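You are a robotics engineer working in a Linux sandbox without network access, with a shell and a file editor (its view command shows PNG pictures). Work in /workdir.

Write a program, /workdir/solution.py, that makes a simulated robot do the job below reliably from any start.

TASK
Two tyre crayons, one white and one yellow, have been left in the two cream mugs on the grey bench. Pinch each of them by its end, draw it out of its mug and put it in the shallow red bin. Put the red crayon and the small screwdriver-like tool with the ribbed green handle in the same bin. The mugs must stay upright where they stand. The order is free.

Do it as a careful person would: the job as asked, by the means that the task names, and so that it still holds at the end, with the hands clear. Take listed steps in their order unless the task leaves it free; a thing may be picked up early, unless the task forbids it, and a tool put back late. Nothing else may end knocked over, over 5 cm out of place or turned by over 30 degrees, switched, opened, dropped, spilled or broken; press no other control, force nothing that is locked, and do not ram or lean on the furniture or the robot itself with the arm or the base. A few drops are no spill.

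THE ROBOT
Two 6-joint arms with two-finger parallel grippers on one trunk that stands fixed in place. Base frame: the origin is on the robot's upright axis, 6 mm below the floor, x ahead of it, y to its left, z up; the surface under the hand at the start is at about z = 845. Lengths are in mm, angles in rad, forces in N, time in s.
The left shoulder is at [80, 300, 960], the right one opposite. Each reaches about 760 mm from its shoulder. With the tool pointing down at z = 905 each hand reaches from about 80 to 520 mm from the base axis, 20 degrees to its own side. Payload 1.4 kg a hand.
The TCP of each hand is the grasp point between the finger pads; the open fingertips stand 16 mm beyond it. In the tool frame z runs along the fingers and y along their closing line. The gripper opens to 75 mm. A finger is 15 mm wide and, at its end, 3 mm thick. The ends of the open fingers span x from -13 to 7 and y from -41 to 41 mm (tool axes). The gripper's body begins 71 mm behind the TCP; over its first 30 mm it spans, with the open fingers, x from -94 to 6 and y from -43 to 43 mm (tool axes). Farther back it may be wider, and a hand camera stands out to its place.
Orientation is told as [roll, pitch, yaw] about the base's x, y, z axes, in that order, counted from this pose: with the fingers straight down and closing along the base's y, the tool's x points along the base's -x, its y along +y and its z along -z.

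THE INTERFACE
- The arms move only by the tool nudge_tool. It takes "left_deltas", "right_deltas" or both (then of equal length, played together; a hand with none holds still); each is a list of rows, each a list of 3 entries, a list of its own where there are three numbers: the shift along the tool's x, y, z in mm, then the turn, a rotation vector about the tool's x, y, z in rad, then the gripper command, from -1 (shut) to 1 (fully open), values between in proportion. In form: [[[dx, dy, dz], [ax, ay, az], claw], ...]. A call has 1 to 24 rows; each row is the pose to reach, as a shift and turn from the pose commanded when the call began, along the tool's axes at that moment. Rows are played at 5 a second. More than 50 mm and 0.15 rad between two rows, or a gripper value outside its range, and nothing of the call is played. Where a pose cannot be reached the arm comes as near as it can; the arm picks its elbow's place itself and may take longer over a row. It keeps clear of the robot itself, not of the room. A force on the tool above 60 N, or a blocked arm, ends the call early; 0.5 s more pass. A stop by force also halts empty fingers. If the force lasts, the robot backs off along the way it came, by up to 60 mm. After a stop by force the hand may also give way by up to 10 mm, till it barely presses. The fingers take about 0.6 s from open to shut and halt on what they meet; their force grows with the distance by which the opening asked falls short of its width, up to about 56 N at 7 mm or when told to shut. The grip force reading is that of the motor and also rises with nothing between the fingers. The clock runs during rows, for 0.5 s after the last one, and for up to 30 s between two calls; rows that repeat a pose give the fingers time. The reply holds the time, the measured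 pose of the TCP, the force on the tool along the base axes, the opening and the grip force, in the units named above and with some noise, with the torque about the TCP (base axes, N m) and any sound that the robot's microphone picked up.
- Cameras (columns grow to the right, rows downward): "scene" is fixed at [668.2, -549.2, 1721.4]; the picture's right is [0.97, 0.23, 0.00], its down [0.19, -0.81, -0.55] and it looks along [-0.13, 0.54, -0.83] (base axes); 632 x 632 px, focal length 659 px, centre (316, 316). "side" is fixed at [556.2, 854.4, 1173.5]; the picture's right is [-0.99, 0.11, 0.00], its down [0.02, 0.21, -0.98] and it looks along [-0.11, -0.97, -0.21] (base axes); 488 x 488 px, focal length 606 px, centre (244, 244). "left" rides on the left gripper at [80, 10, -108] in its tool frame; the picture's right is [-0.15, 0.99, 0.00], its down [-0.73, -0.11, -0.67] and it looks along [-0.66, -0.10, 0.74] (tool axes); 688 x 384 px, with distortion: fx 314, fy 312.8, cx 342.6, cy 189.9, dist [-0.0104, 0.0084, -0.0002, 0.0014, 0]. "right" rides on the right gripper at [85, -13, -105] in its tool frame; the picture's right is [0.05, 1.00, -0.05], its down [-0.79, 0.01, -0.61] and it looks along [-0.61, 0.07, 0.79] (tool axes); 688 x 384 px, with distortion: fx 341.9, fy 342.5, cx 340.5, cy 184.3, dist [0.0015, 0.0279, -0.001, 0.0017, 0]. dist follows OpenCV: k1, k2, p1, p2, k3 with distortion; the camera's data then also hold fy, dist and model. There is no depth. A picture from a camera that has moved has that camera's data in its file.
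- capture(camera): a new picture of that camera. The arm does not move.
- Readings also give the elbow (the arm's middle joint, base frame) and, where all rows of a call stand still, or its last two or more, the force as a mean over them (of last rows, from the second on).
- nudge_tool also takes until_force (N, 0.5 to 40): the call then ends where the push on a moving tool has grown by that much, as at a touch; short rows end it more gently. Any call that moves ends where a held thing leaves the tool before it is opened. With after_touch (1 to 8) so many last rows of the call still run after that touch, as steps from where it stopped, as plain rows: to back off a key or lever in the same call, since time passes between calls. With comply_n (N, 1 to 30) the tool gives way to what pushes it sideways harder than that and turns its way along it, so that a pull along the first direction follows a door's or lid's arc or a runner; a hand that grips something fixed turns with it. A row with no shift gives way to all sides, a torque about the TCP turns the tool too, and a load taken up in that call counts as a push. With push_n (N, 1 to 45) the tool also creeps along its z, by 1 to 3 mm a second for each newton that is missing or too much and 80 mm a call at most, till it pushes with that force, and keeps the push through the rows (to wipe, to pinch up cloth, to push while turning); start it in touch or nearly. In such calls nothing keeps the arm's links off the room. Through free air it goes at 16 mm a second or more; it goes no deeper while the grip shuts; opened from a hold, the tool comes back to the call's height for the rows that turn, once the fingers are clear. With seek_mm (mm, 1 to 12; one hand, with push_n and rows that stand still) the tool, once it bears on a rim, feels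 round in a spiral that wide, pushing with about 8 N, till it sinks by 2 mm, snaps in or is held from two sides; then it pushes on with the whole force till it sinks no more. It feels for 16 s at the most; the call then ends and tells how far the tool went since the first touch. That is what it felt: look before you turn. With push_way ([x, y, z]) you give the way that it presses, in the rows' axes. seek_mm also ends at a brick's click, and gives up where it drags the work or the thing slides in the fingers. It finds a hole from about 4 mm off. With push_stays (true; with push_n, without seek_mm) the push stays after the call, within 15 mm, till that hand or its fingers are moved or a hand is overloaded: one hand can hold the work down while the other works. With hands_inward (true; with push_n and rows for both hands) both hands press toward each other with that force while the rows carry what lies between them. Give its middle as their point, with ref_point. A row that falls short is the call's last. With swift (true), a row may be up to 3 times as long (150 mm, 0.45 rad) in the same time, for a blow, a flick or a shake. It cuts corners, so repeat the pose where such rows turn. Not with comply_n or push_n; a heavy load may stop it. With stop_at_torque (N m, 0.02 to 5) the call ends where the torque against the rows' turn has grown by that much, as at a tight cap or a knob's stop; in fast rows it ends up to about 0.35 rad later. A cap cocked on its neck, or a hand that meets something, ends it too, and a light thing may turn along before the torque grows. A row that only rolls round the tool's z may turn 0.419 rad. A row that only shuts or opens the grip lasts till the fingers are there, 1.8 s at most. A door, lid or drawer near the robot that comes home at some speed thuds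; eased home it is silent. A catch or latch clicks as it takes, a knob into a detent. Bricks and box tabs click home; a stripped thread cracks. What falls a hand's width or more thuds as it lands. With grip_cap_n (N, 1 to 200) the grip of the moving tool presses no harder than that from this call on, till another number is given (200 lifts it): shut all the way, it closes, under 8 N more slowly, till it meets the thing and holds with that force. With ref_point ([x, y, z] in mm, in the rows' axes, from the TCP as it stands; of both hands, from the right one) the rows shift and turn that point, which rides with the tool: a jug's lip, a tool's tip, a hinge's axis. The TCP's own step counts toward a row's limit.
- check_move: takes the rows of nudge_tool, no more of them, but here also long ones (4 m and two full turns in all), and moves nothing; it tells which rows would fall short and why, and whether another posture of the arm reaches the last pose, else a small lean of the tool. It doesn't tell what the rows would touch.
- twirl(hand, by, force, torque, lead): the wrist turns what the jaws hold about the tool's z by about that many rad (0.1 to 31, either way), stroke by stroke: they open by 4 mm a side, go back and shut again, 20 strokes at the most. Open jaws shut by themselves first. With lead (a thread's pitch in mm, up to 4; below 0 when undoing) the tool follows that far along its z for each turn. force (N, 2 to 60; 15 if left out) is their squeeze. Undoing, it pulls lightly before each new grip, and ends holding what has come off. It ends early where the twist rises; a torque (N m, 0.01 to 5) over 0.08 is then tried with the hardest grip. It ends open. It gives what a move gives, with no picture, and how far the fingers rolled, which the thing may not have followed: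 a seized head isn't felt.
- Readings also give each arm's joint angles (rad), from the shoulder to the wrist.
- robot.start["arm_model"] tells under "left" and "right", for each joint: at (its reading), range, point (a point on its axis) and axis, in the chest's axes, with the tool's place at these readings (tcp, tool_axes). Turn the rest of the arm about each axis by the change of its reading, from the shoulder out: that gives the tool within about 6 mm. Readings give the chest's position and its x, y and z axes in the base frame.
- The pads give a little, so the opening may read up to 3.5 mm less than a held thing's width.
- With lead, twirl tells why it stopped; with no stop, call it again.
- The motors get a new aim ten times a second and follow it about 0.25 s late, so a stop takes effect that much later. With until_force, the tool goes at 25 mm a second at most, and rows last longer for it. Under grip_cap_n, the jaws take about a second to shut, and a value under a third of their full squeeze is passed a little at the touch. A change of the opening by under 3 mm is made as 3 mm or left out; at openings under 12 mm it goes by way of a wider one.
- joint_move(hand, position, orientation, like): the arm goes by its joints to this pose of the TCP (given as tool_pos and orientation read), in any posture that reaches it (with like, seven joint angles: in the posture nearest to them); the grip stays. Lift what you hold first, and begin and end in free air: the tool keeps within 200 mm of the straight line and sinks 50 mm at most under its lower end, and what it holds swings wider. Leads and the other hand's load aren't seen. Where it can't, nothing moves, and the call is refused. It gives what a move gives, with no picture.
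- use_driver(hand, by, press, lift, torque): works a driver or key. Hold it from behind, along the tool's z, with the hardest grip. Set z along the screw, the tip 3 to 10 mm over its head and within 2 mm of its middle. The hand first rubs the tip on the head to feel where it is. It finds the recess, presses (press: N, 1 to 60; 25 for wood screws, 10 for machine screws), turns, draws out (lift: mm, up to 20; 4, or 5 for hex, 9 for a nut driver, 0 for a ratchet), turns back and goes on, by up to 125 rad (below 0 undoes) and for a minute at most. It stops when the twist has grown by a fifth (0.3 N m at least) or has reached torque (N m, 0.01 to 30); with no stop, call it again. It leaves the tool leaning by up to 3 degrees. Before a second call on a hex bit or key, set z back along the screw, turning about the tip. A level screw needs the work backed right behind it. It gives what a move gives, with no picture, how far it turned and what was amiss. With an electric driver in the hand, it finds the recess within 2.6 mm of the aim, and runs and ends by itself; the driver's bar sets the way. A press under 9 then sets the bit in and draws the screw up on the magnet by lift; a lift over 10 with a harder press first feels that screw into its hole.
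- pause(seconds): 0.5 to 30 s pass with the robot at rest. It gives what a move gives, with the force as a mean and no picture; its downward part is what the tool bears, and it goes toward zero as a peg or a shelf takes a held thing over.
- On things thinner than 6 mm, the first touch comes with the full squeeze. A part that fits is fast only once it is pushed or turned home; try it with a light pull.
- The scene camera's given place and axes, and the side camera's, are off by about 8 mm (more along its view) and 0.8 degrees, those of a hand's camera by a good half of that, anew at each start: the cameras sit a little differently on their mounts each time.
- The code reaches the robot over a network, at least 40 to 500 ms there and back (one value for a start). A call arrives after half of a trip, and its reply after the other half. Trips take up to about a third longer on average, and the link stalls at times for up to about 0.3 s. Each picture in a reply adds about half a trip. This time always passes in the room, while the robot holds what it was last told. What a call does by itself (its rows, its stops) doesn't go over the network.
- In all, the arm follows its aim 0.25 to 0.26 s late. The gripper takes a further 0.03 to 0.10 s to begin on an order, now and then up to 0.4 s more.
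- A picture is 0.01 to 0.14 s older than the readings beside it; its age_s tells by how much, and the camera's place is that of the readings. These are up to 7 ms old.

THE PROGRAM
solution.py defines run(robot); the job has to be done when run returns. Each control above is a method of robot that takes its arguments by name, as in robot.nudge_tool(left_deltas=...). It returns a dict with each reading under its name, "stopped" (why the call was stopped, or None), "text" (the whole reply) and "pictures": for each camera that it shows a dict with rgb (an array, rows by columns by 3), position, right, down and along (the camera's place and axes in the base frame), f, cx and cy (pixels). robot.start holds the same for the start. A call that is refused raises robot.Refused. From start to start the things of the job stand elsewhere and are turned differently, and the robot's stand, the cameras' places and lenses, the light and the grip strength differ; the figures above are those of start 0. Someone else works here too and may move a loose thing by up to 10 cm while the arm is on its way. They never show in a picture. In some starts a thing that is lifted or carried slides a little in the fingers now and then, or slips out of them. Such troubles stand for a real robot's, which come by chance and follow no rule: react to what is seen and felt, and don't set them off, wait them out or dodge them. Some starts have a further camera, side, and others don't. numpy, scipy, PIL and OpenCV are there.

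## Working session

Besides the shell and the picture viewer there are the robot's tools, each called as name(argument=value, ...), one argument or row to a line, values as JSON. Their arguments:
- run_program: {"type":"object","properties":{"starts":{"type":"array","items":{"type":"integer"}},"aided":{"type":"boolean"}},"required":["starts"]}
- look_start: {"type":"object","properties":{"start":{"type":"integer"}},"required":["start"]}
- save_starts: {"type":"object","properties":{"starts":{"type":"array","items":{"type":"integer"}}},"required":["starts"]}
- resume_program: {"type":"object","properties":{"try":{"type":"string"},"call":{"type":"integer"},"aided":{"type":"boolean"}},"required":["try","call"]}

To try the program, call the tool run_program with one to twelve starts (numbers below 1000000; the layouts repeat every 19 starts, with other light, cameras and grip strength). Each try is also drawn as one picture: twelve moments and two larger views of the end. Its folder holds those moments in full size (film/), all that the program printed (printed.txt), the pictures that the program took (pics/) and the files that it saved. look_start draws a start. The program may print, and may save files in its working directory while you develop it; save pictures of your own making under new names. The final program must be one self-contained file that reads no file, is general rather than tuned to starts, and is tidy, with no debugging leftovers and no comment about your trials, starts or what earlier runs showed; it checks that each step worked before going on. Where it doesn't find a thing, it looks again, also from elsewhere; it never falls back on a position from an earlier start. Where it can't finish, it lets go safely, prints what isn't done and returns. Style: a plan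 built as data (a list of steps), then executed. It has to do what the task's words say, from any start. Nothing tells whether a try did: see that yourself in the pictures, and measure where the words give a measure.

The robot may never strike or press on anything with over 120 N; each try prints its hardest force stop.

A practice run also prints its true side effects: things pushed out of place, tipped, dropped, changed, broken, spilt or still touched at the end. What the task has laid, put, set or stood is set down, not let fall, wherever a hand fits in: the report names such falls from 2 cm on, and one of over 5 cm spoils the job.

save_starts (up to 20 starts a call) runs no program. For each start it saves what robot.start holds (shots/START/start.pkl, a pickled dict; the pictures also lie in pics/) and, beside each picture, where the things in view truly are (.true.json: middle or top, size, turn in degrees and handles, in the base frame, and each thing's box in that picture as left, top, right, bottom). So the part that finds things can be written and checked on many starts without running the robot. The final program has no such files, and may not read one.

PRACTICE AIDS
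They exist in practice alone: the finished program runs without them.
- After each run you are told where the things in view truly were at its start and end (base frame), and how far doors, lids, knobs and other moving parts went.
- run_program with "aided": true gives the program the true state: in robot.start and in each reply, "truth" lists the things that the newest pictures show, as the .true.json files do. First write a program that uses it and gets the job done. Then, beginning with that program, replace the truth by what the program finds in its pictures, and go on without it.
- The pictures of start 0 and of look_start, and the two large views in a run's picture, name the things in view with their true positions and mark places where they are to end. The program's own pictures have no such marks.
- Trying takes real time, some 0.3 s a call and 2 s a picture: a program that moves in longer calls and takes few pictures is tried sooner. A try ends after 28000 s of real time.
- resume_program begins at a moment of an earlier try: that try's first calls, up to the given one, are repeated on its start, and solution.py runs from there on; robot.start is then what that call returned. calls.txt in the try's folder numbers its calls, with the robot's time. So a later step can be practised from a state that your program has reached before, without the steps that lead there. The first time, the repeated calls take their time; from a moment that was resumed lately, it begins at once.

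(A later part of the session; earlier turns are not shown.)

```bash
cd /workdir && cat dev/src/30_pictures.py dev/src/40_world.py
```

```text
# ----------------------------------------------------------------------------- pictures
# A tone is brightness, red less green and green less blue, in logarithms and counted from
# the grey of the bench.  A colour gives for each of these where it fades in and out.

ANY = (-9, -8, 8, 9)
VIVID = ("red", "green", "yellow")
COLOURS = {
    "red": (ANY, (0.4, 0.65, 8, 9), (-9, -8, 0.45, 0.7)),
    "green": (ANY, (-9, -8, -0.25, -0.1), (-0.1, 0.1, 8, 9)),
    "yellow": (ANY, (-0.3, -0.1, 0.35, 0.5), (0.3, 0.6, 8, 9)),
    "brass": (ANY, (-0.1, 0.0, 0.35, 0.5), (0.1, 0.3, 8, 9)),
    "cream": ((-0.4, 0.15, 8, 9), (-0.25, -0.12, 0.15, 0.35), (-0.2, -0.02, 0.3, 0.45)),
    "chalk": ((0.2, 0.45, 8, 9), (-0.25, -0.12, 0.2, 0.45), (-0.35, -0.2, 0.15, 0.35)),
    "white": ((-0.7, -0.2, 8, 9), (-0.25, -0.12, 0.2, 0.45), (-0.35, -0.2, 0.15, 0.35)),
    "black": ((-9, -8, 0.0, 1.2), (-0.5, -0.25, 0.25, 0.6), (-0.6, -0.3, 0.3, 0.6)),
    "grey": ((-0.55, -0.45, 8, 9), (-0.3, -0.2, 0.1, 0.25), (-0.4, -0.3, 0.1, 0.2)),
}


def likeness(tones, colours):
    """From 0 to 1, how much the tones look like one of the colours."""
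    return np.max([np.prod([np.interp(tones[..., i], fades, [0, 1, 1, 0])
                            for i, fades in enumerate(COLOURS[colour])], 0)
                   for colour in colours.split()], 0)


def sample(image, pixels):
    rows = pixels.reshape(-1, pixels.shape[-2], 2).astype(np.float32)
    values = [cv2.remap(image, some, None, cv2.INTER_LINEAR, borderMode=cv2.BORDER_REPLICATE)
              for some in np.array_split(rows, len(rows) // 30000 + 1)]
    return np.concatenate(values).reshape(pixels.shape[:-1] + image.shape[2:])


class Picture:
    """An undistorted picture, with the readings of the arm that carries its camera."""

    def __init__(self, camera, data, arm):
        self.camera = camera
        self.focal = np.array([data["f"], data.get("fy", data["f"])])
        self.centre = np.array([data["cx"], data["cy"]])
        self.size = np.array(data["rgb"].shape[1::-1])
        lens = np.block([[np.diag(self.focal), self.centre[:, None]], [Z]])
        source, _ = cv2.initUndistortRectifyMap(lens, np.array(data.get("dist", [0.0] * 5)), None,
                                                lens, tuple(self.size), cv2.CV_32FC2)
        self.rgb = cv2.GaussianBlur(sample(data["rgb"].astype(np.float32), source), (0, 0), 0.7)
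        red, green, blue = np.moveaxis(np.log(self.rgb + 8), -1, 0)
        self.tones = np.dstack([(red + green + blue) / 3, red - green, green - blue])
        axes = Rotation.from_matrix(np.transpose([data["right"], data["down"], data["along"]]))
        self.mount = self.nominal = pose(axes.as_matrix(), data["position"])
        inside = ((source > 0) & (source < self.size - 1)).all(-1)
        self.valid = self.unhidden = ndimage.binary_erosion(inside, iterations=4).astype(np.uint8)
        if arm:
            self.posture, self.fingers = arm.posture, Fingers(arm.width)
            self.mount = inverse(arm.forward(arm.posture)) @ self.nominal

    def project(self, points):
        """The pixels of points in the camera's frame."""
        return points[..., :2] / np.maximum(points[..., 2:], 5) * self.focal + self.centre

    def silhouette(self, shape, placing, margin=0):
        mask = np.zeros_like(self.valid)
        for part in shape.parts:
            corners = np.round(8 * self.project(apply(placing, part))).astype(np.int32)
            cv2.fillConvexPoly(mask, cv2.convexHull(corners), 1, shift=3)
        return cv2.dilate(mask, np.ones((2 * margin + 1,) * 2, np.uint8))

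    def border(self, corners, placing):
        """Points round a convex part as the camera sees it, and their outward directions."""
        seen = apply(placing, corners)
        pixels = self.project(seen)
        loop = cv2.convexHull(pixels.astype(np.float32), returnPoints=False)[:, 0]
        loop = np.append(loop, loop[0])
        sides = np.diff(pixels[loop], axis=0)
        way = np.concatenate([[0], np.cumsum(np.minimum(norm(sides), 400) + 1e-6)])
        stops = np.arange(0.5, way[-1], np.clip(way[-1] / 60, 3, 8))
        points = np.stack([np.interp(stops, way, axis) for axis in corners[loop].T], -1)
        return points, unit(sides[np.searchsorted(way, stops) - 1, ::-1] * [1, -1])

    def outline(self, shape, placing):
        """The same for a whole shape, with the near lip of its mouth if that is seen from above."""
        borders = [self.border(part, placing) for part in shape.parts]
        points, outward = (np.concatenate(values) for values in zip(*borders))
        own = self.silhouette(shape, placing)
        outer = sample(own, self.project(apply(placing, points)) + 2.5 * outward) == 0
        points, outward = points[outer], outward[outer]
        eye = inverse(placing)[:3, 3]
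        if shape.mouth is not None and unit(eye - shape.height * Z)[2] > 0.12:
            lip, away = self.border(shape.mouth, placing)
            across = away @ placing[:2, :3]
            near = (across * unit(lip * [1, 1, 0])).sum(-1) > 0
            near &= unit(lip[:, :2]) @ unit(eye[:2]) > 0.45
            points = np.vstack([points, (lip - shape.wall * across)[near]])
            outward = np.vstack([outward, -away[near]])
        return points, outward

    def evidence(self, pixels, outward, colours, span=1.8):
        """From 0 to 1, how much each place looks like the edge of a thing of that colour."""
        inner, outer = (sample(self.tones, pixels + side * outward) for side in (-span, span))
        contrast = norm(inner - outer)
        return likeness(inner, colours) * contrast**2 / (contrast**2 + 0.1**2)

    def contour(self, pixels, outward, colours, span=1.8):
        """The same where the thing's main colour also has to end at that edge."""
        beyond = sample(self.tones, pixels + 2.5 * span * outward)
        return self.evidence(pixels, outward, colours, span) * (1 - likeness(beyond, colours.split()[0]))

    def edges(self, pixels, outward, colours, reach):
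        """The nearest such edges along the outward directions, and how sure each is."""
        steps = np.arange(-reach - 2, reach + 3.1, 0.5)
        lines = pixels[:, None] + steps[:, None] * outward[:, None]
        lines = lines + np.array([-1.5, 0, 1.5])[:, None, None, None] * outward[:, None, ::-1] * [1, -1]
        tones, rgb = sample(self.tones, lines).mean(0), sample(self.rgb, lines).mean(0)
        contrast, change = (norm(np.gradient(values, 0.5, axis=1)) for values in (tones, rgb))
        merit = (contrast >= ndimage.maximum_filter1d(contrast, 5, axis=1)) * ramp(contrast, 0.012, 0.06)
        merit = merit * np.roll(likeness(tones, colours), 4, axis=1) * (np.abs(steps) <= reach)
        if colours.split()[0] in VIVID:
            merit = merit * (1 - np.roll(likeness(tones, colours.split()[0]), -6, axis=1))
        best = (merit * np.exp(-(steps / reach)**2)).argmax(1)
        weights = change**2 * (np.abs(steps - steps[best, None]) < 1.6) + 1e-9
        offsets = weights @ steps / weights.sum(1)
        return pixels + offsets[:, None] * outward, merit[np.arange(len(best)), best]


# ------------------------------------------------------------------ what is where

@dataclass(eq=False)
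class Thing:
    name: str
    shape: object
    colours: str
    carrier: object = None      # a hand's name, another thing, or None for the bench
    base: np.ndarray = None     # its pose on the carrier; None while it has not been found
    views: dict = field(default_factory=dict)   # the last pictures that showed it, with its pose in them
    pivot: float = 0.0          # the place along its x about which it may turn


class Belief:
    """A normal distribution over named groups of unknowns."""

    def __init__(self):
        self.slots, self.mean, self.covariance = {}, np.zeros(0), np.zeros((0, 0))

    def reset(self, name, spreads):
        if name not in self.slots:
            self.slots[name] = len(self.mean) + np.arange(len(spreads))
            self.mean, self.covariance = (np.pad(v, (0, len(spreads))) for v in (self.mean, self.covariance))
        slot = self.slots[name]
        self.mean[slot] = self.covariance[slot] = self.covariance[:, slot] = 0
        self.loosen(name, spreads)

    def loosen(self, name, spreads):
        self.covariance[self.slots[name], self.slots[name]] += np.square(spreads) + 1e-10

    def get(self, name, state=None):
        return (self.mean if state is None else state)[..., self.slots[name]]

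    def slopes(self, function, state):
        """The value of a function of the unknowns and its derivatives."""
        values = function(state + 1e-5 * np.eye(len(state) + 1, len(state), -1))
        return values[0], (values[1:] - values[0]).T / 1e-5

    def update(self, state, errors, slopes, weights):
        """The mean, covariance and surprise that follow from errors measured at the state."""
        prior = inverse(self.covariance)
        covariance = inverse(prior + slopes.T * weights @ slopes)
        change = covariance @ (slopes.T * weights) @ (slopes @ (state - self.mean) - errors)
        return self.mean + change, (covariance + covariance.T) / 2, np.sqrt(change @ prior @ change)


class World:
    """The things' poses and the errors of arms and cameras, estimated together from pictures."""
    FREE = [12, 12, 0.2, 0.002, 0.002, 0.15]    # spread of a thing newly found on a level surface
    ARM_ERRORS = {"base": [12, 12, 12, 0.01, 0.01, 0], "joints": [0.015] * 3 + [0.05] * 3,
                  "play": [0.0012] * 3 + [0.003] * 3, "sag": [0.6] * 6, "mount": [4, 4, 7] + [0.007] * 3}

    def __init__(self, robot, arms):
        self.robot, self.arms = robot, arms
        self.bin = Thing("red bin", BIN, "red")
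        self.mugs = [Thing(f"{side} mug", MUG, "cream") for side in HANDS]
        self.rods = {name: Thing(name, shape, colours) for name, shape, colours in (
            ("green tool", DRIVER, "green brass"), ("red crayon", CRAYON, "red"),
            ("yellow crayon", CRAYON, "yellow"), ("white crayon", CRAYON, "chalk white"))}
        self.things = [self.bin, *self.mugs, *self.rods.values()]
        self.level = min(arm.forward(arm.posture)[2, 3] for arm in arms.values()) - START_HEIGHT
        self.greys, self.clutter = {}, None
        self.belief = Belief()
        self.belief.reset("bench", [10])
        self.belief.reset("girth", [0])
        self.belief.reset("scene", [8, 8, 14, 0.015, 0.015, 0.015])
        for hand, name in itertools.product(HANDS, self.ARM_ERRORS):
            self.belief.reset((hand, name), self.ARM_ERRORS[name])
        for thing in self.things:
            self.belief.reset(thing, np.zeros(6))
            self.belief.reset((thing, "size"), [thing.shape.size_spread])

    def known(self):
        return [thing for thing in self.things if thing.base is not None]

    def bench(self, state=None):
        return self.level + self.belief.get("bench", state)[..., 0]

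    def misreading(self, hand, posture, state=None):
        joints, play, sag = (self.belief.get((hand, name), state) for name in ("joints", "play", "sag"))
        return joints + play + (1 + sag) * self.arms[hand].sag(posture)

    def footing(self, hand, state=None):
        base = self.arms[hand].base
        return shift(base) @ twist(self.belief.get((hand, "base"), state)) @ shift(-base)

    def tool(self, hand, posture=None, state=None):
        """Where the tool truly is at a posture as read."""
        arm = self.arms[hand]
        posture = arm.posture if posture is None else posture
        return self.footing(hand, state) @ arm.forward(posture + self.misreading(hand, posture, state))

    def posture(self, hand, tool):
        """The posture as read at which the tool truly has that pose."""
        posture = self.arms[hand].backward(inverse(self.footing(hand)) @ tool)
        return posture - self.misreading(hand, posture)

    def camera(self, picture, state=None):
        if picture.camera not in HANDS:
            return picture.mount @ twist(self.belief.get("scene", state))
        error = twist(self.belief.get((picture.camera, "mount"), state))
        return self.tool(picture.camera, picture.posture, state) @ picture.mount @ error

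    def pose(self, item, state=None):
        """The pose of a thing, a hand or the bench."""
        if item is None:
            return shift(np.multiply.outer(self.bench(state), Z))
        if item in HANDS:
            return self.tool(item, state=state)
        placed = self.pose(item.carrier, state) @ item.base
        if item not in self.things:
            return placed
        return placed @ shift(item.pivot * X) @ twist(self.belief.get(item, state)) @ shift(-item.pivot * X)

    def scale(self, thing, state=None):
        """The thing's size; a six-sided crayon also looks thicker from one side than from another."""
        if thing not in self.things:
            return pose()
        girth = self.belief.get("girth", state) * (Y + Z) * (thing.shape is CRAYON)
        return pose((1 + self.belief.get((thing, "size"), state) + girth)[..., None] * np.eye(3))

    def solid(self, thing, state=None):
        """Carries the thing's shape to its true place and size."""
        return self.pose(thing, state) @ self.scale(thing, state)

    def middle(self, thing):
        return spot(self.pose(thing), thing.shape.middle)

    def put(self, thing, carrier, where, spreads, pivot=None):
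        thing.base, thing.carrier, thing.views = inverse(self.pose(carrier)) @ where, carrier, {}
        thing.pivot = thing.shape.middle[0] if pivot is None else pivot
        self.belief.reset(thing, spreads)

    def forget(self, thing):
        thing.base, thing.carrier, thing.views = None, None, {}

    def correct(self, thing, change):
        """Moves the estimate of a thing in its own frame and keeps its pictures."""
        views = {picture: placing @ change for picture, placing in thing.views.items()}
        self.put(thing, thing.carrier, self.pose(thing) @ change, np.multiply(self.FREE, 0.25))
        thing.views = views

    def distance(self, points, things):
        """How far the points are from the nearest of the things, up to 70 mm."""
        result = np.full(points.shape[:-1], 70.0)
        for thing in things:
            near = norm(points - self.middle(thing)) < 150
            distances = thing.shape.distance(apply(inverse(self.solid(thing)), points[near]))
            result[near] = np.minimum(result[near], distances)
        return result

    def visible(self, picture, thing, camera, solid):
        """The part of the thing's outline that nothing known hides, and its share of the whole."""
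        placing = inverse(camera) @ solid
        points, outward = picture.outline(thing.shape, placing)
        seen = apply(placing, points)
        pixels = picture.project(seen)
        if not len(points):
            return points, pixels, outward, 0
        if thing in self.things:
            free = (sample(picture.unhidden, pixels) > 0) & (seen[:, 2] > 30)
        else:
            free = (sample(picture.valid, pixels) > 0) & (points[:, 2] > -28)
        starts = apply(solid, points)
        rays, lengths = unit(camera[:3, 3] - starts), norm(camera[:3, 3] - starts)
        for other in self.known():
            offsets = spot(self.solid(other), other.shape.middle) - starts
            along = (offsets * rays).sum(-1)
            near = free & (norm(offsets - along[:, None] * rays) < 100) & (along > -100) & (along < lengths + 100)
            if other is not thing and near.any():
                steps = np.clip(along[near, None] + np.arange(-99, 100, 3), 4, lengths[near, None])
                trail = starts[near, None] + steps[..., None] * rays[near, None]
                free[near] = self.distance(trail, [other]).min(-1) > 0.6
        return points[free], pixels[free], outward[free], free.mean()

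    def match(self, picture, thing, needed=0.45):
        """Fits the thing's outline near where it is expected.

        Gives the share of the outline that was found, or None where too little is in view.
        """
        self.belief.reset("girth", [0.06])
        belief, state = self.belief, self.belief.mean

        def view(state):
            return self.visible(picture, thing, self.camera(picture, state), self.solid(thing, state))

        def project(states):
            placings = inverse(self.camera(picture, states)) @ self.solid(thing, states)
            return picture.project(apply(placings, points))

        points, pixels, outward, share = view(state)
        if len(points) < 10:
            return None
        _, slopes = belief.slopes(lambda states: project(states).mean(1), state)
        spread = slopes @ belief.covariance @ slopes.T + np.eye(2)
        limits = np.minimum(np.sqrt(np.diag(spread)) * 3.5, 90) // 1.5
        if limits.max() > 20 and share < 0.6 and thing.carrier is None:
            return None
        shifts = 1.5 * grid(*(np.arange(-limit, limit + 1) for limit in limits))
        merit = picture.evidence(pixels + shifts[:, None], outward, thing.colours, 2.5).mean(1)
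        pixels = pixels + shifts[np.argmax(merit - 0.01 * (shifts @ inverse(spread) * shifts).sum(1))]
        for reach in (8, 6, 4, 3, 2)[0 if limits.max() > 8 else 2:]:
            edges, sureness = picture.edges(pixels, outward, thing.colours, reach)
            misses = ((pixels - edges) * outward).sum(1) / 2
            for _ in range(3):
                errors, slopes = belief.slopes(lambda states: ((project(states) - edges) * outward).sum(-1), state)
                weights = sureness / ((reach / 3)**2 + misses**2) * min(1, 16 / len(points))
                better, covariance, surprise = belief.update(state, errors, slopes, weights)
                state, misses = better, errors + slopes @ (better - state)
            points, pixels, outward, _ = view(state)
            if len(points) < 8:
                return 0
        edges, sureness = picture.edges(pixels, outward, thing.colours, 2)
        support = np.mean((sureness > 0.2) & (norm(edges - pixels) < 1.5))
        self.last = (support, surprise, len(points))  #DEV
        if support < needed or surprise > 7:
            return 0
        belief.mean, belief.covariance = state, covariance
        belief.reset("girth", [0])
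        return support

    def capture(self, camera):
        picture = Picture(camera, self.robot.capture(camera=camera)["pictures"][camera], self.arms.get(camera))
        if camera not in self.greys:
            bench = grid(np.arange(350, 700, 10), np.arange(-350, 350, 10), [self.bench()])
            pixels = picture.project(apply(inverse(picture.nominal), bench))
            self.greys[camera] = np.median(sample(picture.tones, pixels)[sample(picture.valid, pixels) > 0], 0)
        picture.tones -= self.greys[camera]
        if camera in HANDS:
            picture.trust = self.match(picture, Thing("fingers", picture.fingers, "black", camera, pose()), 0.8)
            placing = inverse(self.camera(picture)) @ self.tool(camera)
            picture.unhidden = picture.valid & ~picture.silhouette(picture.fingers, placing, 4)
        return picture

    def fit(self, picture):
        """Fits all known things to the picture, doubting the arm's errors anew if they fit badly.

        Gives the things that should be in it and are not.
        """
        belief, hand = self.belief, picture.camera
        before, outcomes = (belief.mean, belief.covariance), []
        things = [thing for thing in self.known() if thing.carrier in (None, *self.mugs)]
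        for doubt in (0.01, 0.3, 1) if hand in HANDS else (0,):
            belief.mean, belief.covariance = (values.copy() for values in before)
            if doubt:
                belief.reset((hand, "play"), self.ARM_ERRORS["play"])
                for name in ("base", "joints"):
                    belief.loosen((hand, name), np.multiply(doubt, self.ARM_ERRORS[name]))
            shares = {thing: self.match(picture, thing) for thing in things[::-1 if doubt == 1 else 1]}
            found = [thing for thing in shares if shares[thing]]
            if not outcomes or len(found) > 1:
                merit = sum(shares[thing] for thing in found) - 0.4 * bool(outcomes)
                outcomes.append((merit, belief.mean, belief.covariance, shares))
            if sum(share - 0.7 for share in shares.values() if share is not None) >= 0:
                break
        _, belief.mean, belief.covariance, shares = max(outcomes, key=lambda outcome: outcome[0])
        picture.pose = self.camera(picture)
        picture.shares = shares  #DEV
        for thing in filter(shares.get, shares):
            self.note(picture, thing)
        return [thing for thing in shares if shares[thing] == 0]

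    def note(self, picture, thing):
        thing.views = dict(list(thing.views.items())[-7:])
        thing.views[picture] = inverse(self.camera(picture)) @ self.pose(thing)
```

```bash
cd /workdir && cat dev/src/45_find.py dev/src/60_plan.py
```

```text
# ------------------------------------------------------------------------------ finding

def hollowness(picture, where):
    """From 0 to 1, how much the top of a mug there looks open: darker than its lip, and cream."""
    inside, lip = (np.median(sample(picture.tones, picture.project(apply(inverse(picture.pose) @ where, ring))), 0)
                   for ring in (MUG.mouth * [0.5, 0.5, 1], MUG.mouth))
    return ramp(lip[0] - inside[0], -0.05, 0.1) * ramp(inside[2] + inside[1] / 2, 0.02, 0.08)


def candidates(world, picture, thing):
    """Places on the bench where the picture shows such a thing: (merit, pose), best first."""
    shape, to_camera = thing.shape, inverse(picture.pose)
    others = [other for other in world.known() if thing not in (other, other.carrier)]
    free = picture.unhidden.copy()
    for other in others:
        free &= ~picture.silhouette(other.shape, to_camera @ world.solid(other), 2)
    level = world.bench() + shape.rest + shape.middle[2]
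    cells = grid(*(np.arange(*ends, 40) for ends in WORK_AREA), [level])
    shifts = grid(np.arange(-20, 21, 4), np.arange(-20, 21, 4), [0])
    pixels = picture.project(apply(to_camera, cells[:, None] + shifts))
    cover = (likeness(sample(picture.tones, pixels), thing.colours.split()[0]) * sample(free, pixels)).mean(1)
    order = np.argsort(-cover)[:300 if shape is MUG else 16]
    results = []
    for cell in cells[order[cover[order] > (0.05 if shape.rest else 0.6)]]:
        span = max(1.8, 3 * picture.focal[0] / norm(spot(to_camera, cell)))
        for yaw in [0] if shape is MUG else np.radians(np.arange(0, 360, 7.5)):
            where = pose(turn(Z, yaw), cell) @ shift(-shape.middle)
            points, outward = picture.outline(shape, to_camera @ where)
            points, outward = (values[::len(values) // 50 + 1] for values in (points, outward))
            pixels = picture.project(apply(to_camera, apply(where, points) + shifts[:, None]))
            merits = (picture.evidence if shape is MUG else picture.contour)(pixels, outward, thing.colours, span)
            merits = np.where(sample(free, pixels), merits, 0.25).mean(1)
            where = shift(shifts[merits.argmax()]) @ where
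            results.append((merits.max() * (hollowness(picture, where) if shape is MUG else 1), where))
    distinct = []
    for merit, where in sorted(results, key=lambda result: -result[0]):
        if merit > 0.55 and all(norm(spot(where - kept, shape.middle)) > 60 for _, kept in distinct):
            distinct.append((merit, where))
    return distinct[:3]


def try_at(world, picture, thing, carrier, where, spreads, needed=0.6):
    """Takes the thing to be about there if the newest picture of a camera bears that out."""
    belief = world.belief
    was, before = dict(vars(thing)), (belief.mean.copy(), belief.covariance.copy())
    world.put(thing, carrier, where, spreads)
    if world.match(picture, thing, needed):
        world.note(picture, thing)
        return True
    vars(thing).update(was)
    belief.mean, belief.covariance = before
    return False


def discover(world, picture, thing, within=np.inf):
    """Searches the picture for the thing on the bench, so far at most from where it was."""
    was = None if thing.base is None else world.middle(thing)
    return any(try_at(world, picture, thing, None, where, world.FREE)
               for _, where in candidates(world, picture, thing)
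               if was is None or norm(spot(where, thing.shape.middle) - was) < within)


def check_ends(world, thing):
    """Turns the bin or a lying rod end for end if its pictures speak for that."""
    flip = turn_about(thing.shape.middle, Z, np.pi)
    changes = [pose()] + [shift(step * X) @ flip for step in ((4, 10, 16) if thing.shape is CRAYON else (0,))]
    merits = np.zeros(len(changes))
    for (picture, placing), (index, change) in itertools.product(thing.views.items(), enumerate(changes)):
        camera = world.pose(thing) @ inverse(placing)
        _, pixels, outward, _ = world.visible(picture, thing, camera, world.solid(thing) @ change)
        if len(pixels):
            merits[index] += (picture.contour(pixels, outward, thing.colours) - 0.5).sum()
    if merits.argmax():
        world.correct(thing, changes[merits.argmax()])


def look(world, camera):
    """Takes a picture, fits what is known to it, and searches it for what seems to have moved."""
    picture = world.capture(camera)
    for thing in world.fit(picture):
        if thing.carrier is None and discover(world, picture, thing, 140):
            print(f"   rediscovered {thing.name} in {camera}", world.middle(thing).round())  #DEV
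            pass  #DEV
    for thing in world.known():
        if picture in thing.views and thing.shape is not MUG and thing.carrier is None:
            check_ends(world, thing)
    return picture


def tube_merits(holder, poses, centres, radii, colours, ends=False):
    """How well a tube fits the last pictures of its holder, for each pose in the holder's frame."""
    tangents = unit(np.gradient(centres, axis=0)) @ np.swapaxes(poses[:, :3, :3], 1, 2)
    centres, merits = apply(poses, centres), np.zeros(len(poses))
    for picture, placing in holder.views.items():
        eye = inverse(placing)[:3, 3]
        zoom = picture.focal[0] / norm(eye - centres[:, -1].mean(0))
        sideways = radii[:, None] * unit(np.cross(tangents, eye - centres))
        borders = [(centres + sideways, centres, 1), (centres - sideways, centres, 1)]
        if ends:
            borders.append(((centres + 2 * tangents)[:, -1:], centres[:, -1:], 4))
        for points, inner, weight in borders:
            pixels = picture.project(apply(placing, points))
            outward = unit(pixels - picture.project(apply(placing, inner)))
            shown = sample(picture.unhidden, pixels) * ~holder.shape.hides(points, eye)
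            evidence = picture.evidence(pixels, outward, colours, max(1.8, 1.5 * zoom))
            merits += weight * zoom * ((evidence - 0.35) * shown).sum(1)
    return merits


def find_handle(world, mug):
    turns = pose(turn(Z, np.radians(np.arange(0, 360, 3))))
    merits = tube_merits(mug, turns, MUG.handle, np.full(len(MUG.handle), 5.8), "cream")
    world.correct(mug, turns[merits.argmax()])


def standing_poses():
    """The ways in which a crayon can stand in a mug: upright, or leaning on its lip."""
    feet = grid(np.arange(-28, 29, 2), np.arange(-28, 29, 2), [MUG.floor])
    upright = pose(frame(Z, Y), feet[norm(feet[:, :2]) < 29])
    ways = grid(np.radians(np.arange(0, 360, 4)), np.arange(-28, 21, 4), np.arange(-18, 19, 6))
    heading, x, y = ways[norm(ways[:, 1:]) < 29].T
    feet = np.stack([x, y, MUG.floor + 2.4 - 0.075 * x], -1)
    reach = MUG.lip * X + (MUG.height - MUG.wall) * Z - feet
    clear = (CRAYON.radius(norm(reach)) + MUG.wall) / norm(reach)
    axes = unit(unit(reach) + clear[:, None] * unit(np.cross(reach, Y)))
    leaning = pose(turn(Z, heading)) @ pose(frame(axes, unit(np.cross(Z, axes))), feet)
    return np.concatenate([upright, leaning])


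def find_in_mug(mug, rod):
    """The best merit and pose for the crayon in the mug; a leaning one tends to lie across the middle."""
    poses, places = standing_poses(), np.array([50, 58, 66, 74, 80, 86, 91, 96, 101, 105, 109, 113])
    merits = tube_merits(mug, poses, places[:, None] * X, CRAYON.radius(places), rod.colours, True)
    merits -= 0.1 * np.cross(poses[:, :3, 3], unit(poses[:, :3, 0] * (X + Y)))[:, 2]**2
    return merits.max(), poses[merits.argmax()]


def lying_poses(shape):
    """The ways in which a rod can lie in the bin: on the floor, or with an end or both on other rods."""
    x, y, yaw, first, last = grid(np.arange(-36, 37, 6), np.arange(-42, 43, 2), np.arange(0, 360, 4),
                                  [0, 16], [0, 16]).T
    middles = np.stack([x, y, BIN.floor + shape.rest + (first + last) / 2], -1)
    poses = pose(turn(Z, np.radians(yaw)) @ turn(Y, (first - last) / 90), middles) @ shift(-shape.length / 2 * X)
    beads, radii = shape.beads(2)
    return poses[(BIN.room(apply(poses, beads)) - radii).min(1) > -3]


def find_in_bin(holder, rod, pictures):
    """The best merit and pose for the rod in the bin: a band of its colour, with an edge on either side."""
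    poses, radius = lying_poses(rod.shape), rod.shape.rest
    centres = apply(poses, np.linspace(2, rod.shape.body - 4, 10)[:, None] * X)
    colours, merits = rod.colours.replace("brass", ""), np.zeros(len(poses))
    for picture in filter(holder.views.__contains__, pictures):
        placing = holder.views[picture]
        eye = inverse(placing)[:3, 3]
        middle, sideways = picture.project(apply(placing, centres)), np.cross(poses[:, None, :3, 0], eye - centres)
        signs = [likeness(sample(picture.tones, middle), colours)]
        for points in (centres + radius * unit(sideways), centres - radius * unit(sideways)):
            pixels = picture.project(apply(placing, points))
            span = max(1.8, 2 * picture.focal[0] / norm(eye))
            edge = picture.evidence(pixels, unit(pixels - middle), colours, span)
            signs.append(np.where(BIN.hides(points, eye), 0.45, edge))
        shown = sample(picture.unhidden, middle) * ~BIN.hides(centres, eye)
        merits += ((np.min(signs, 0) - 0.3) * shown).mean(1)
    return merits.max(), poses[merits.argmax()]


def bare_parts(picture):
    """Where the picture shows bench or wall: large, even and without colour."""
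    even = ndimage.gaussian_gradient_magnitude(picture.tones[..., 0], 1.5) < 0.022
    parts, _ = ndimage.label(ndimage.binary_opening(even & (likeness(picture.tones, "grey") > 0.5), iterations=3))
    return (parts > 0) & (np.bincount(parts.ravel())[parts] > 3000)


def map_clutter(world, pictures):
    """A grid of distances to whatever else stands on the bench, carved out of the pictures."""
    ranges = [np.arange(*ends, CELL) for ends in (*WORK_AREA, (0, 360))]
    cells = grid(*ranges).reshape(*map(len, ranges), 3) + (world.bench() + CELL / 2) * Z
    empty, foreign = np.zeros((2,) + cells.shape[:3])
    for picture in pictures:
        to_camera, shown, bare = inverse(world.camera(picture)), picture.unhidden.copy(), bare_parts(picture)
        for thing in world.known():
            shown &= ~picture.silhouette(thing.shape, to_camera @ world.solid(thing), 2)
        pixels = picture.project(apply(to_camera, cells))
        empty += sample(shown & bare, pixels)
        foreign += sample(shown & ~bare, pixels)
    filled = np.logical_and.accumulate((foreign > 1) & (empty == 0), axis=2) & (ranges[2] < 240)
    filled &= ndimage.binary_opening(filled[..., 3], iterations=2)[..., None]
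    filled &= world.distance(cells[:, :, :1], world.known()) > 25
    filled &= cells[..., 0] > min([world.middle(thing)[0] for thing in world.known()], default=0) - 50
    return ndimage.distance_transform_edt(~filled) * CELL - CELL / 2 if filled.any() else None


# ------------------------------------------------------------------------ choosing poses

def minimise(cost, *bounds):
    """About the lowest cost within the bounds and its parameters, by differential evolution."""
    random, (low, high) = np.random.default_rng(0), np.transpose(bounds)
    free = np.count_nonzero(high - low)
    trials = random.uniform(low, high, (500 * free, len(bounds)))
    kept = trials[np.argsort(cost(trials))[:25 * free]]
    costs = cost(kept)
    for _ in range(10 * free):
        leaders = random.choice(kept[np.argsort(costs)[:len(kept) // 6]], len(kept))
        strides = leaders - kept + random.permutation(kept) - random.permutation(kept)
        trials = np.clip(kept + random.uniform(0.1, 1, (len(kept), 1)) * strides, low, high)
        new = cost(trials)
        kept, costs = np.where((new < costs)[:, None], trials, kept), np.minimum(new, costs)
    return costs.min(), kept[costs.argmin()]


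def hand_balls(arm, width):
    """Centres and radii of balls that cover fingers, gripper body and camera, in the tool frame."""
    finger = Fingers(width).corners(np.array([16.0, 12, 7, 2, -4, -10, -17, -24, -32, -40, -47, -50, -62]))
    finger = np.vstack([finger, [[1, width / 2 + 1.5, 16], [1, 0, 16], [-80, width / 2 + 22, -49]]])
    fingers = np.vstack([finger, finger * [1, -1, 1]])
    groups = [(fingers, 0.06 * (16 - fingers[:, 2])),
              (grid([-8, -44, -80], [-44, -15, 15, 44], [-76]), 20),
              (grid([-44], [0], [-115, -170]), 40),
              (np.linspace(arm.camera, [0, 0, -135], 4), 25)]
    return (np.vstack([centres for centres, _ in groups]),
            np.concatenate([np.broadcast_to(radii, len(centres)) for centres, radii in groups]))


def arm_balls(world, hand, postures, width):
    """The same for hand and forearm at the given postures, in the base frame."""
    arm = world.arms[hand]
    centres, radii = hand_balls(arm, width)
    forearm = np.linspace(X, Y, 5) @ arm.joints(postures)
    return (np.concatenate([apply(world.tool(hand, postures), centres), forearm], -2),
            np.append(radii, [55] * 5))


def clutter_gaps(world, centres):
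    if world.clutter is None:
        return np.full(centres.shape[:-1], 99.0)
    cells = np.round((centres - [WORK_AREA[0][0], WORK_AREA[1][0], world.bench()]) / CELL).astype(int)
    inside = np.clip(cells, 0, np.array(world.clutter.shape) - 1)
    return world.clutter[tuple(np.moveaxis(inside, -1, 0))] + CELL * norm(cells - inside)


def wall_gap(world, centres, radii):
    """The least gap between the balls and bin or mugs; the fingers may not straddle a wall."""
    holders, fingers = [thing for thing in world.known() if thing.shape in (BIN, MUG)], radii < 10
    gap = (world.distance(centres[:, ~fingers], holders) - radii[~fingers]).min(1)
    for holder in holders:
        near = norm(centres[:, 0] - world.middle(holder)) < 210
        points = apply(inverse(world.solid(holder)), centres[near][:, fingers])
        either_side = (holder.shape.clearances(points) - radii[fingers]).min(-1).max(0)
        gap[near] = np.minimum(gap[near], either_side)
    return gap


def awkwardness(world, hand, tools, width, rod, floor=0.0):
    """The cost of tool poses for being near the joints' limits or near anything but the rod."""
    postures = world.posture(hand, tools)
    slack = world.arms[hand].slack(postures) - norm((world.tool(hand, postures) - tools)[:, :3, 3]) / 200
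    centres, radii = arm_balls(world, hand, postures, width)
    rods = [other for other in world.rods.values() if other in world.known() and other is not rod]
    gap = wall_gap(world, centres, radii)
    rod_gap, clutter_gap, height = ((distances - radii).min(1) for distances in (
        world.distance(centres, rods), clutter_gaps(world, centres), centres[..., 2] - world.bench()))
    return (15 * lack(slack, 0.15) + 1500 * lack(slack, 0.01) + 8 * postures[:, 4]**4
            + 20 * lack(gap, 2.5) + 3 * lack(gap, 4.5) + 0.25 * lack(gap, 12)
            + 20 * lack(height - floor, 1.5) + 0.7 * lack(rod_gap, 2) + 0.3 * lack(clutter_gap, 15))


def way_out(tool, height):
    """A lift that begins along the pads, so that neither finger sweeps what is between them.

    A hand that lies flat also backs off, to keep the place in view.
    """
    _, closing, forward = np.moveaxis(tool[..., :3, :3], -1, 0)
    away = unit(Z - forward * ramp(forward[..., 2:], -0.7, -0.45))
    along = unit(away - closing * (away * closing).sum(-1, keepdims=True))
    return min(height, NEAR) * along + max(height - NEAR, 0) * away


def way_up(world, hand, tool, lift, pivot=None, wanted=0.0):
    """Tool poses along a lift, pitched up about the pivot as wanted or as the arm's reach needs."""
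    arm = world.arms[hand]
    pivot = tool[:3, 3] if pivot is None else pivot
    axis, angles = unit(np.cross(tool[:3, 3] - arm.base, Z)), np.linspace(-0.5, 1.5, 101)
    slack = arm.slack(world.posture(hand, shift(lift) @ turn_about(pivot, axis, angles) @ tool))
    angle, shares = angles[np.argmin(lack(slack, 0.05) + 0.01 * np.abs(angles - wanted))], np.linspace(0, 1, 9)
    return shift(shares[:, None] * lift) @ turn_about(pivot, axis, shares * angle) @ tool


def way_across(world, hand, goal):
    """Postures from the present one to the goal, rising on the way as far as needed."""
    arm, other = world.arms[hand], world.arms[HANDS[hand == "left"]]
    shares = np.linspace(0, 1, 25)[1:, None]
    hump = np.sin(np.pi * shares).clip(0)**0.6 * [0, -1, 0, 0, 0, 0]
    rises = np.arange(0, 0.6, 0.05)
    ways = arm.posture + (goal - arm.posture) * (3 - 2 * shares) * shares**2 + rises[:, None, None] * hump
    centres, radii = arm_balls(world, hand, ways, arm.width)
    for thing in world.known():
        if thing.carrier == hand:
            beads, sizes = thing.shape.beads()
            held = apply(world.tool(hand, ways) @ inverse(world.tool(hand)) @ world.pose(thing), beads)
            centres, radii = np.concatenate([centres, held], -2), np.append(radii, sizes)
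    parked = apply(other.forward(other.posture), grid([-20], [0], [-30, -100, -170]))
    gaps = np.min([world.distance(centres, [thing for thing in world.known() if thing.carrier != hand]),
                   centres[..., 2] - world.bench(), clutter_gaps(world, centres),
                   norm(centres[..., None, :] - parked).min(-1) - 70], 0)
    costs = (lack((gaps - radii).min(-1), 25)**2).mean(1) + 30 * rises + 1e4 * lack(arm.slack(ways).min(1), -0.03)
    return ways[costs.argmin()]


@dataclass
class Pinch:
    cost: float
    hand: str
    grip: np.ndarray    # the tool's pose in the rod's frame
    cover: float        # how long a piece of the rod's thick part lies between the pads
    width: float        # how thick the rod is there
    lean: float         # the lean that is left when the hand has stood the rod up


def pad_weights(shape, in_hand):
    """Places along a rod, and how well each lies between the pads."""
    places = np.arange(0.5, shape.length)
    x, _, z = np.moveaxis(apply(in_hand, places[:, None] * X), -1, 0)
    inset = np.min([Fingers.edge - x, Fingers.places[-1] - z, z + 9,
                    0.73 * (x - np.interp(z, Fingers.places, Fingers.slant))], 0)
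    return places, ramp(inset, -1, 4)


def pinched_place(shape, in_hand):
    places, weights = pad_weights(shape, in_hand)
    return np.average(places, weights=weights + 1e-9)


def stood_up(world, rod, lean):
    """The crayon's pose when it stands in the middle of its mug with that lean."""
    where = world.pose(rod)
    rotation = turn(unit(np.cross(where[:3, 0], Z)), np.arccos(min(where[2, 0], 1)) - lean)
    foot = spot(world.pose(rod.carrier), np.multiply.outer(MUG.floor + CRAYON.rest * lean, Z))
    return pose(rotation @ where[:3, :3], foot)


def choose_pinch(world, rod, hands, to_stand_up=False):
    """The best way to pinch the rod where it is: by its end in a mug, or else near its middle."""
    shape, where, standing = rod.shape, world.pose(rod), rod.carrier in world.mugs
    width = 2 * shape.rest + APPROACH

    def grips(trials):
        place, spin, slant, depth, skew, _ = np.moveaxis(trials, -1, 0)
        rotation = turn(X, spin) @ turn(Z, skew) @ turn(Y, -np.pi / 2 - slant) @ turn(Z, roll)
        return pose(rotation, place[..., None] * X) @ shift(-depth[..., None] * Z + X)

    def covers(grip):
        places, weights = pad_weights(shape, inverse(grip))
        return weights @ (places < shape.body), weights @ (places >= shape.body)

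    def cost(trials):
        tools, (thick, thin) = where @ grips(trials), covers(grips(trials))
        place, _, slant, depth, skew, lean = trials.T
        passed = [tools, shift(way_out(tools, NEAR)) @ tools]
        if to_stand_up:
            costs = 1.5 * lack(thick + thin, 20) + 4 * lack(thick + thin, 9) + 40 * skew**2 + 40 * lean
            passed.append(stood_up(world, rod, lean) @ grips(trials))
        elif standing:
            costs = 1.5 * lack(thick + 0.3 * thin, 20) + 12 * np.abs(slant - 1.15)
        else:
            costs = 0.02 * (place - 0.55 * shape.body)**2 + 2.5 * lack(-depth, -8) + 4 * (slant - np.pi / 2)**2
        return (costs + 15 * tools[:, 2, 1]**2 + 200 * lack(-tools[:, 2, 2], 0.35)
                + np.max([awkwardness(world, hand, poses, width, rod) for poses in passed], 0))

    bounds = ([(88, 114), (-3.5, 3.5), (-0.3, 1.5), (2, 13)] if standing else
              [(15, shape.body - 12), (-0.9, 0.9), (0.5, 2.65), (6, 15)])
    bounds += [(-0.45, 0.45), (0, 0.27)] if to_stand_up else [(0, 0)] * 2
    options = []
    for hand, roll in itertools.product(hands, [0] if standing else [0, np.pi]):
        value, best = minimise(cost, *bounds)
        places, weights = pad_weights(shape, inverse(grips(best)))
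        options.append(Pinch(value + 10 * hands.index(hand), hand, grips(best), covers(grips(best))[0],
                             2 * np.max(shape.radius(places) * (weights > 0)), best[-1]))
        options[-1].p = best  #DEV
        if options[-1].cost < 10:
            break
    return min(options, key=lambda option: option.cost)


@dataclass
class Laying:
    cost: float
    tools: np.ndarray   # tool poses in the bin's frame, from the first touch to letting go
    rod: np.ndarray     # the rod's pose there when it is let go
    swing: float        # how far the rod turns between the pads meanwhile


def choose_laying(world, rod, hand, in_hand):
    """The best way to lay the rod flat in the bin: one end touches, then the other follows."""
    shape, where = rod.shape, world.pose(world.bin)
    pinched = X * pinched_place(shape, in_hand)
    upside_down = np.pi * (in_hand[2, 2] > 0)
    beads, radii = shape.beads()
    laid = [thing for thing in world.known() if thing.carrier is world.bin]

    def poses(trials, share):
        x, y, yaw, bank, pitch, kept, height = np.moveaxis(trials, -1, 0)
        slope = np.clip(pitch, -kept, kept)
        final = pose(turn(Z, yaw) @ turn(Y, slope) @ turn(X, bank + upside_down)) @ shift(-shape.length / 2 * X)
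        lowest = (apply(final, beads)[..., 2] - radii).min(-1)
        final = shift(np.stack([x, y, BIN.floor + height - lowest], -1)) @ final
        foot, swing = np.where((pitch > 0)[..., None], beads[-1], beads[0]), (pitch - slope) * np.cos(upside_down)
        first, now = (final @ turn_about(foot, Y, angle) for angle in (swing, (1 - share) * swing))
        return shift(spot(now - first, pinched)) @ first @ inverse(in_hand), now, np.abs(swing), norm(foot - pinched)

    def cost(trials):
        first, (last, final, swing, lever) = poses(trials, 0)[0], poses(trials, 1)
        points = apply(final, beads)
        room = (BIN.room(apply(inverse(world.scale(world.bin)), points)) - radii).min(1)
        apart = (world.distance(apply(where, points), laid) - radii).min(1)
        fall = spot(final, 1.1 * shape.middle)[:, 2] - BIN.floor - shape.rest
        return (fall + 0.15 * lack(-fall, -10)**2 + 8 * lack(room, 4) + 1.5 * lack(room, 8) + 1.5 * lack(apart, 2)
                + (3 * (swing > 0) + 14 * swing) * (1 + lack(lever, 28)) + 3 * trials[:, 3]**2
                + 0.15 * (BIN.width - np.abs(points[..., 1]).min(1)) + 300 * lack(-last[:, 2, 2], 0.25)
                + np.maximum(awkwardness(world, hand, where @ first, 2 * shape.rest, rod, BIN.floor),
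                             awkwardness(world, hand, where @ last, 2 * shape.rest + RELEASE, rod, BIN.floor)))

    value, best = min((minimise(cost, (-25, 25), (-38, 38), (yaw - 0.9, yaw + 0.9), (-0.95, 0.95), (-1, 1),
                                (0.05, 0.3), (0, 16)) for yaw in (0, np.pi)), key=lambda result: result[0])
    tools, rods, swing, _ = poses(best, np.linspace(0, 1, 9))
    result = Laying(value, tools, rods[-1], swing)
    result.p = best  #DEV
    return result
```

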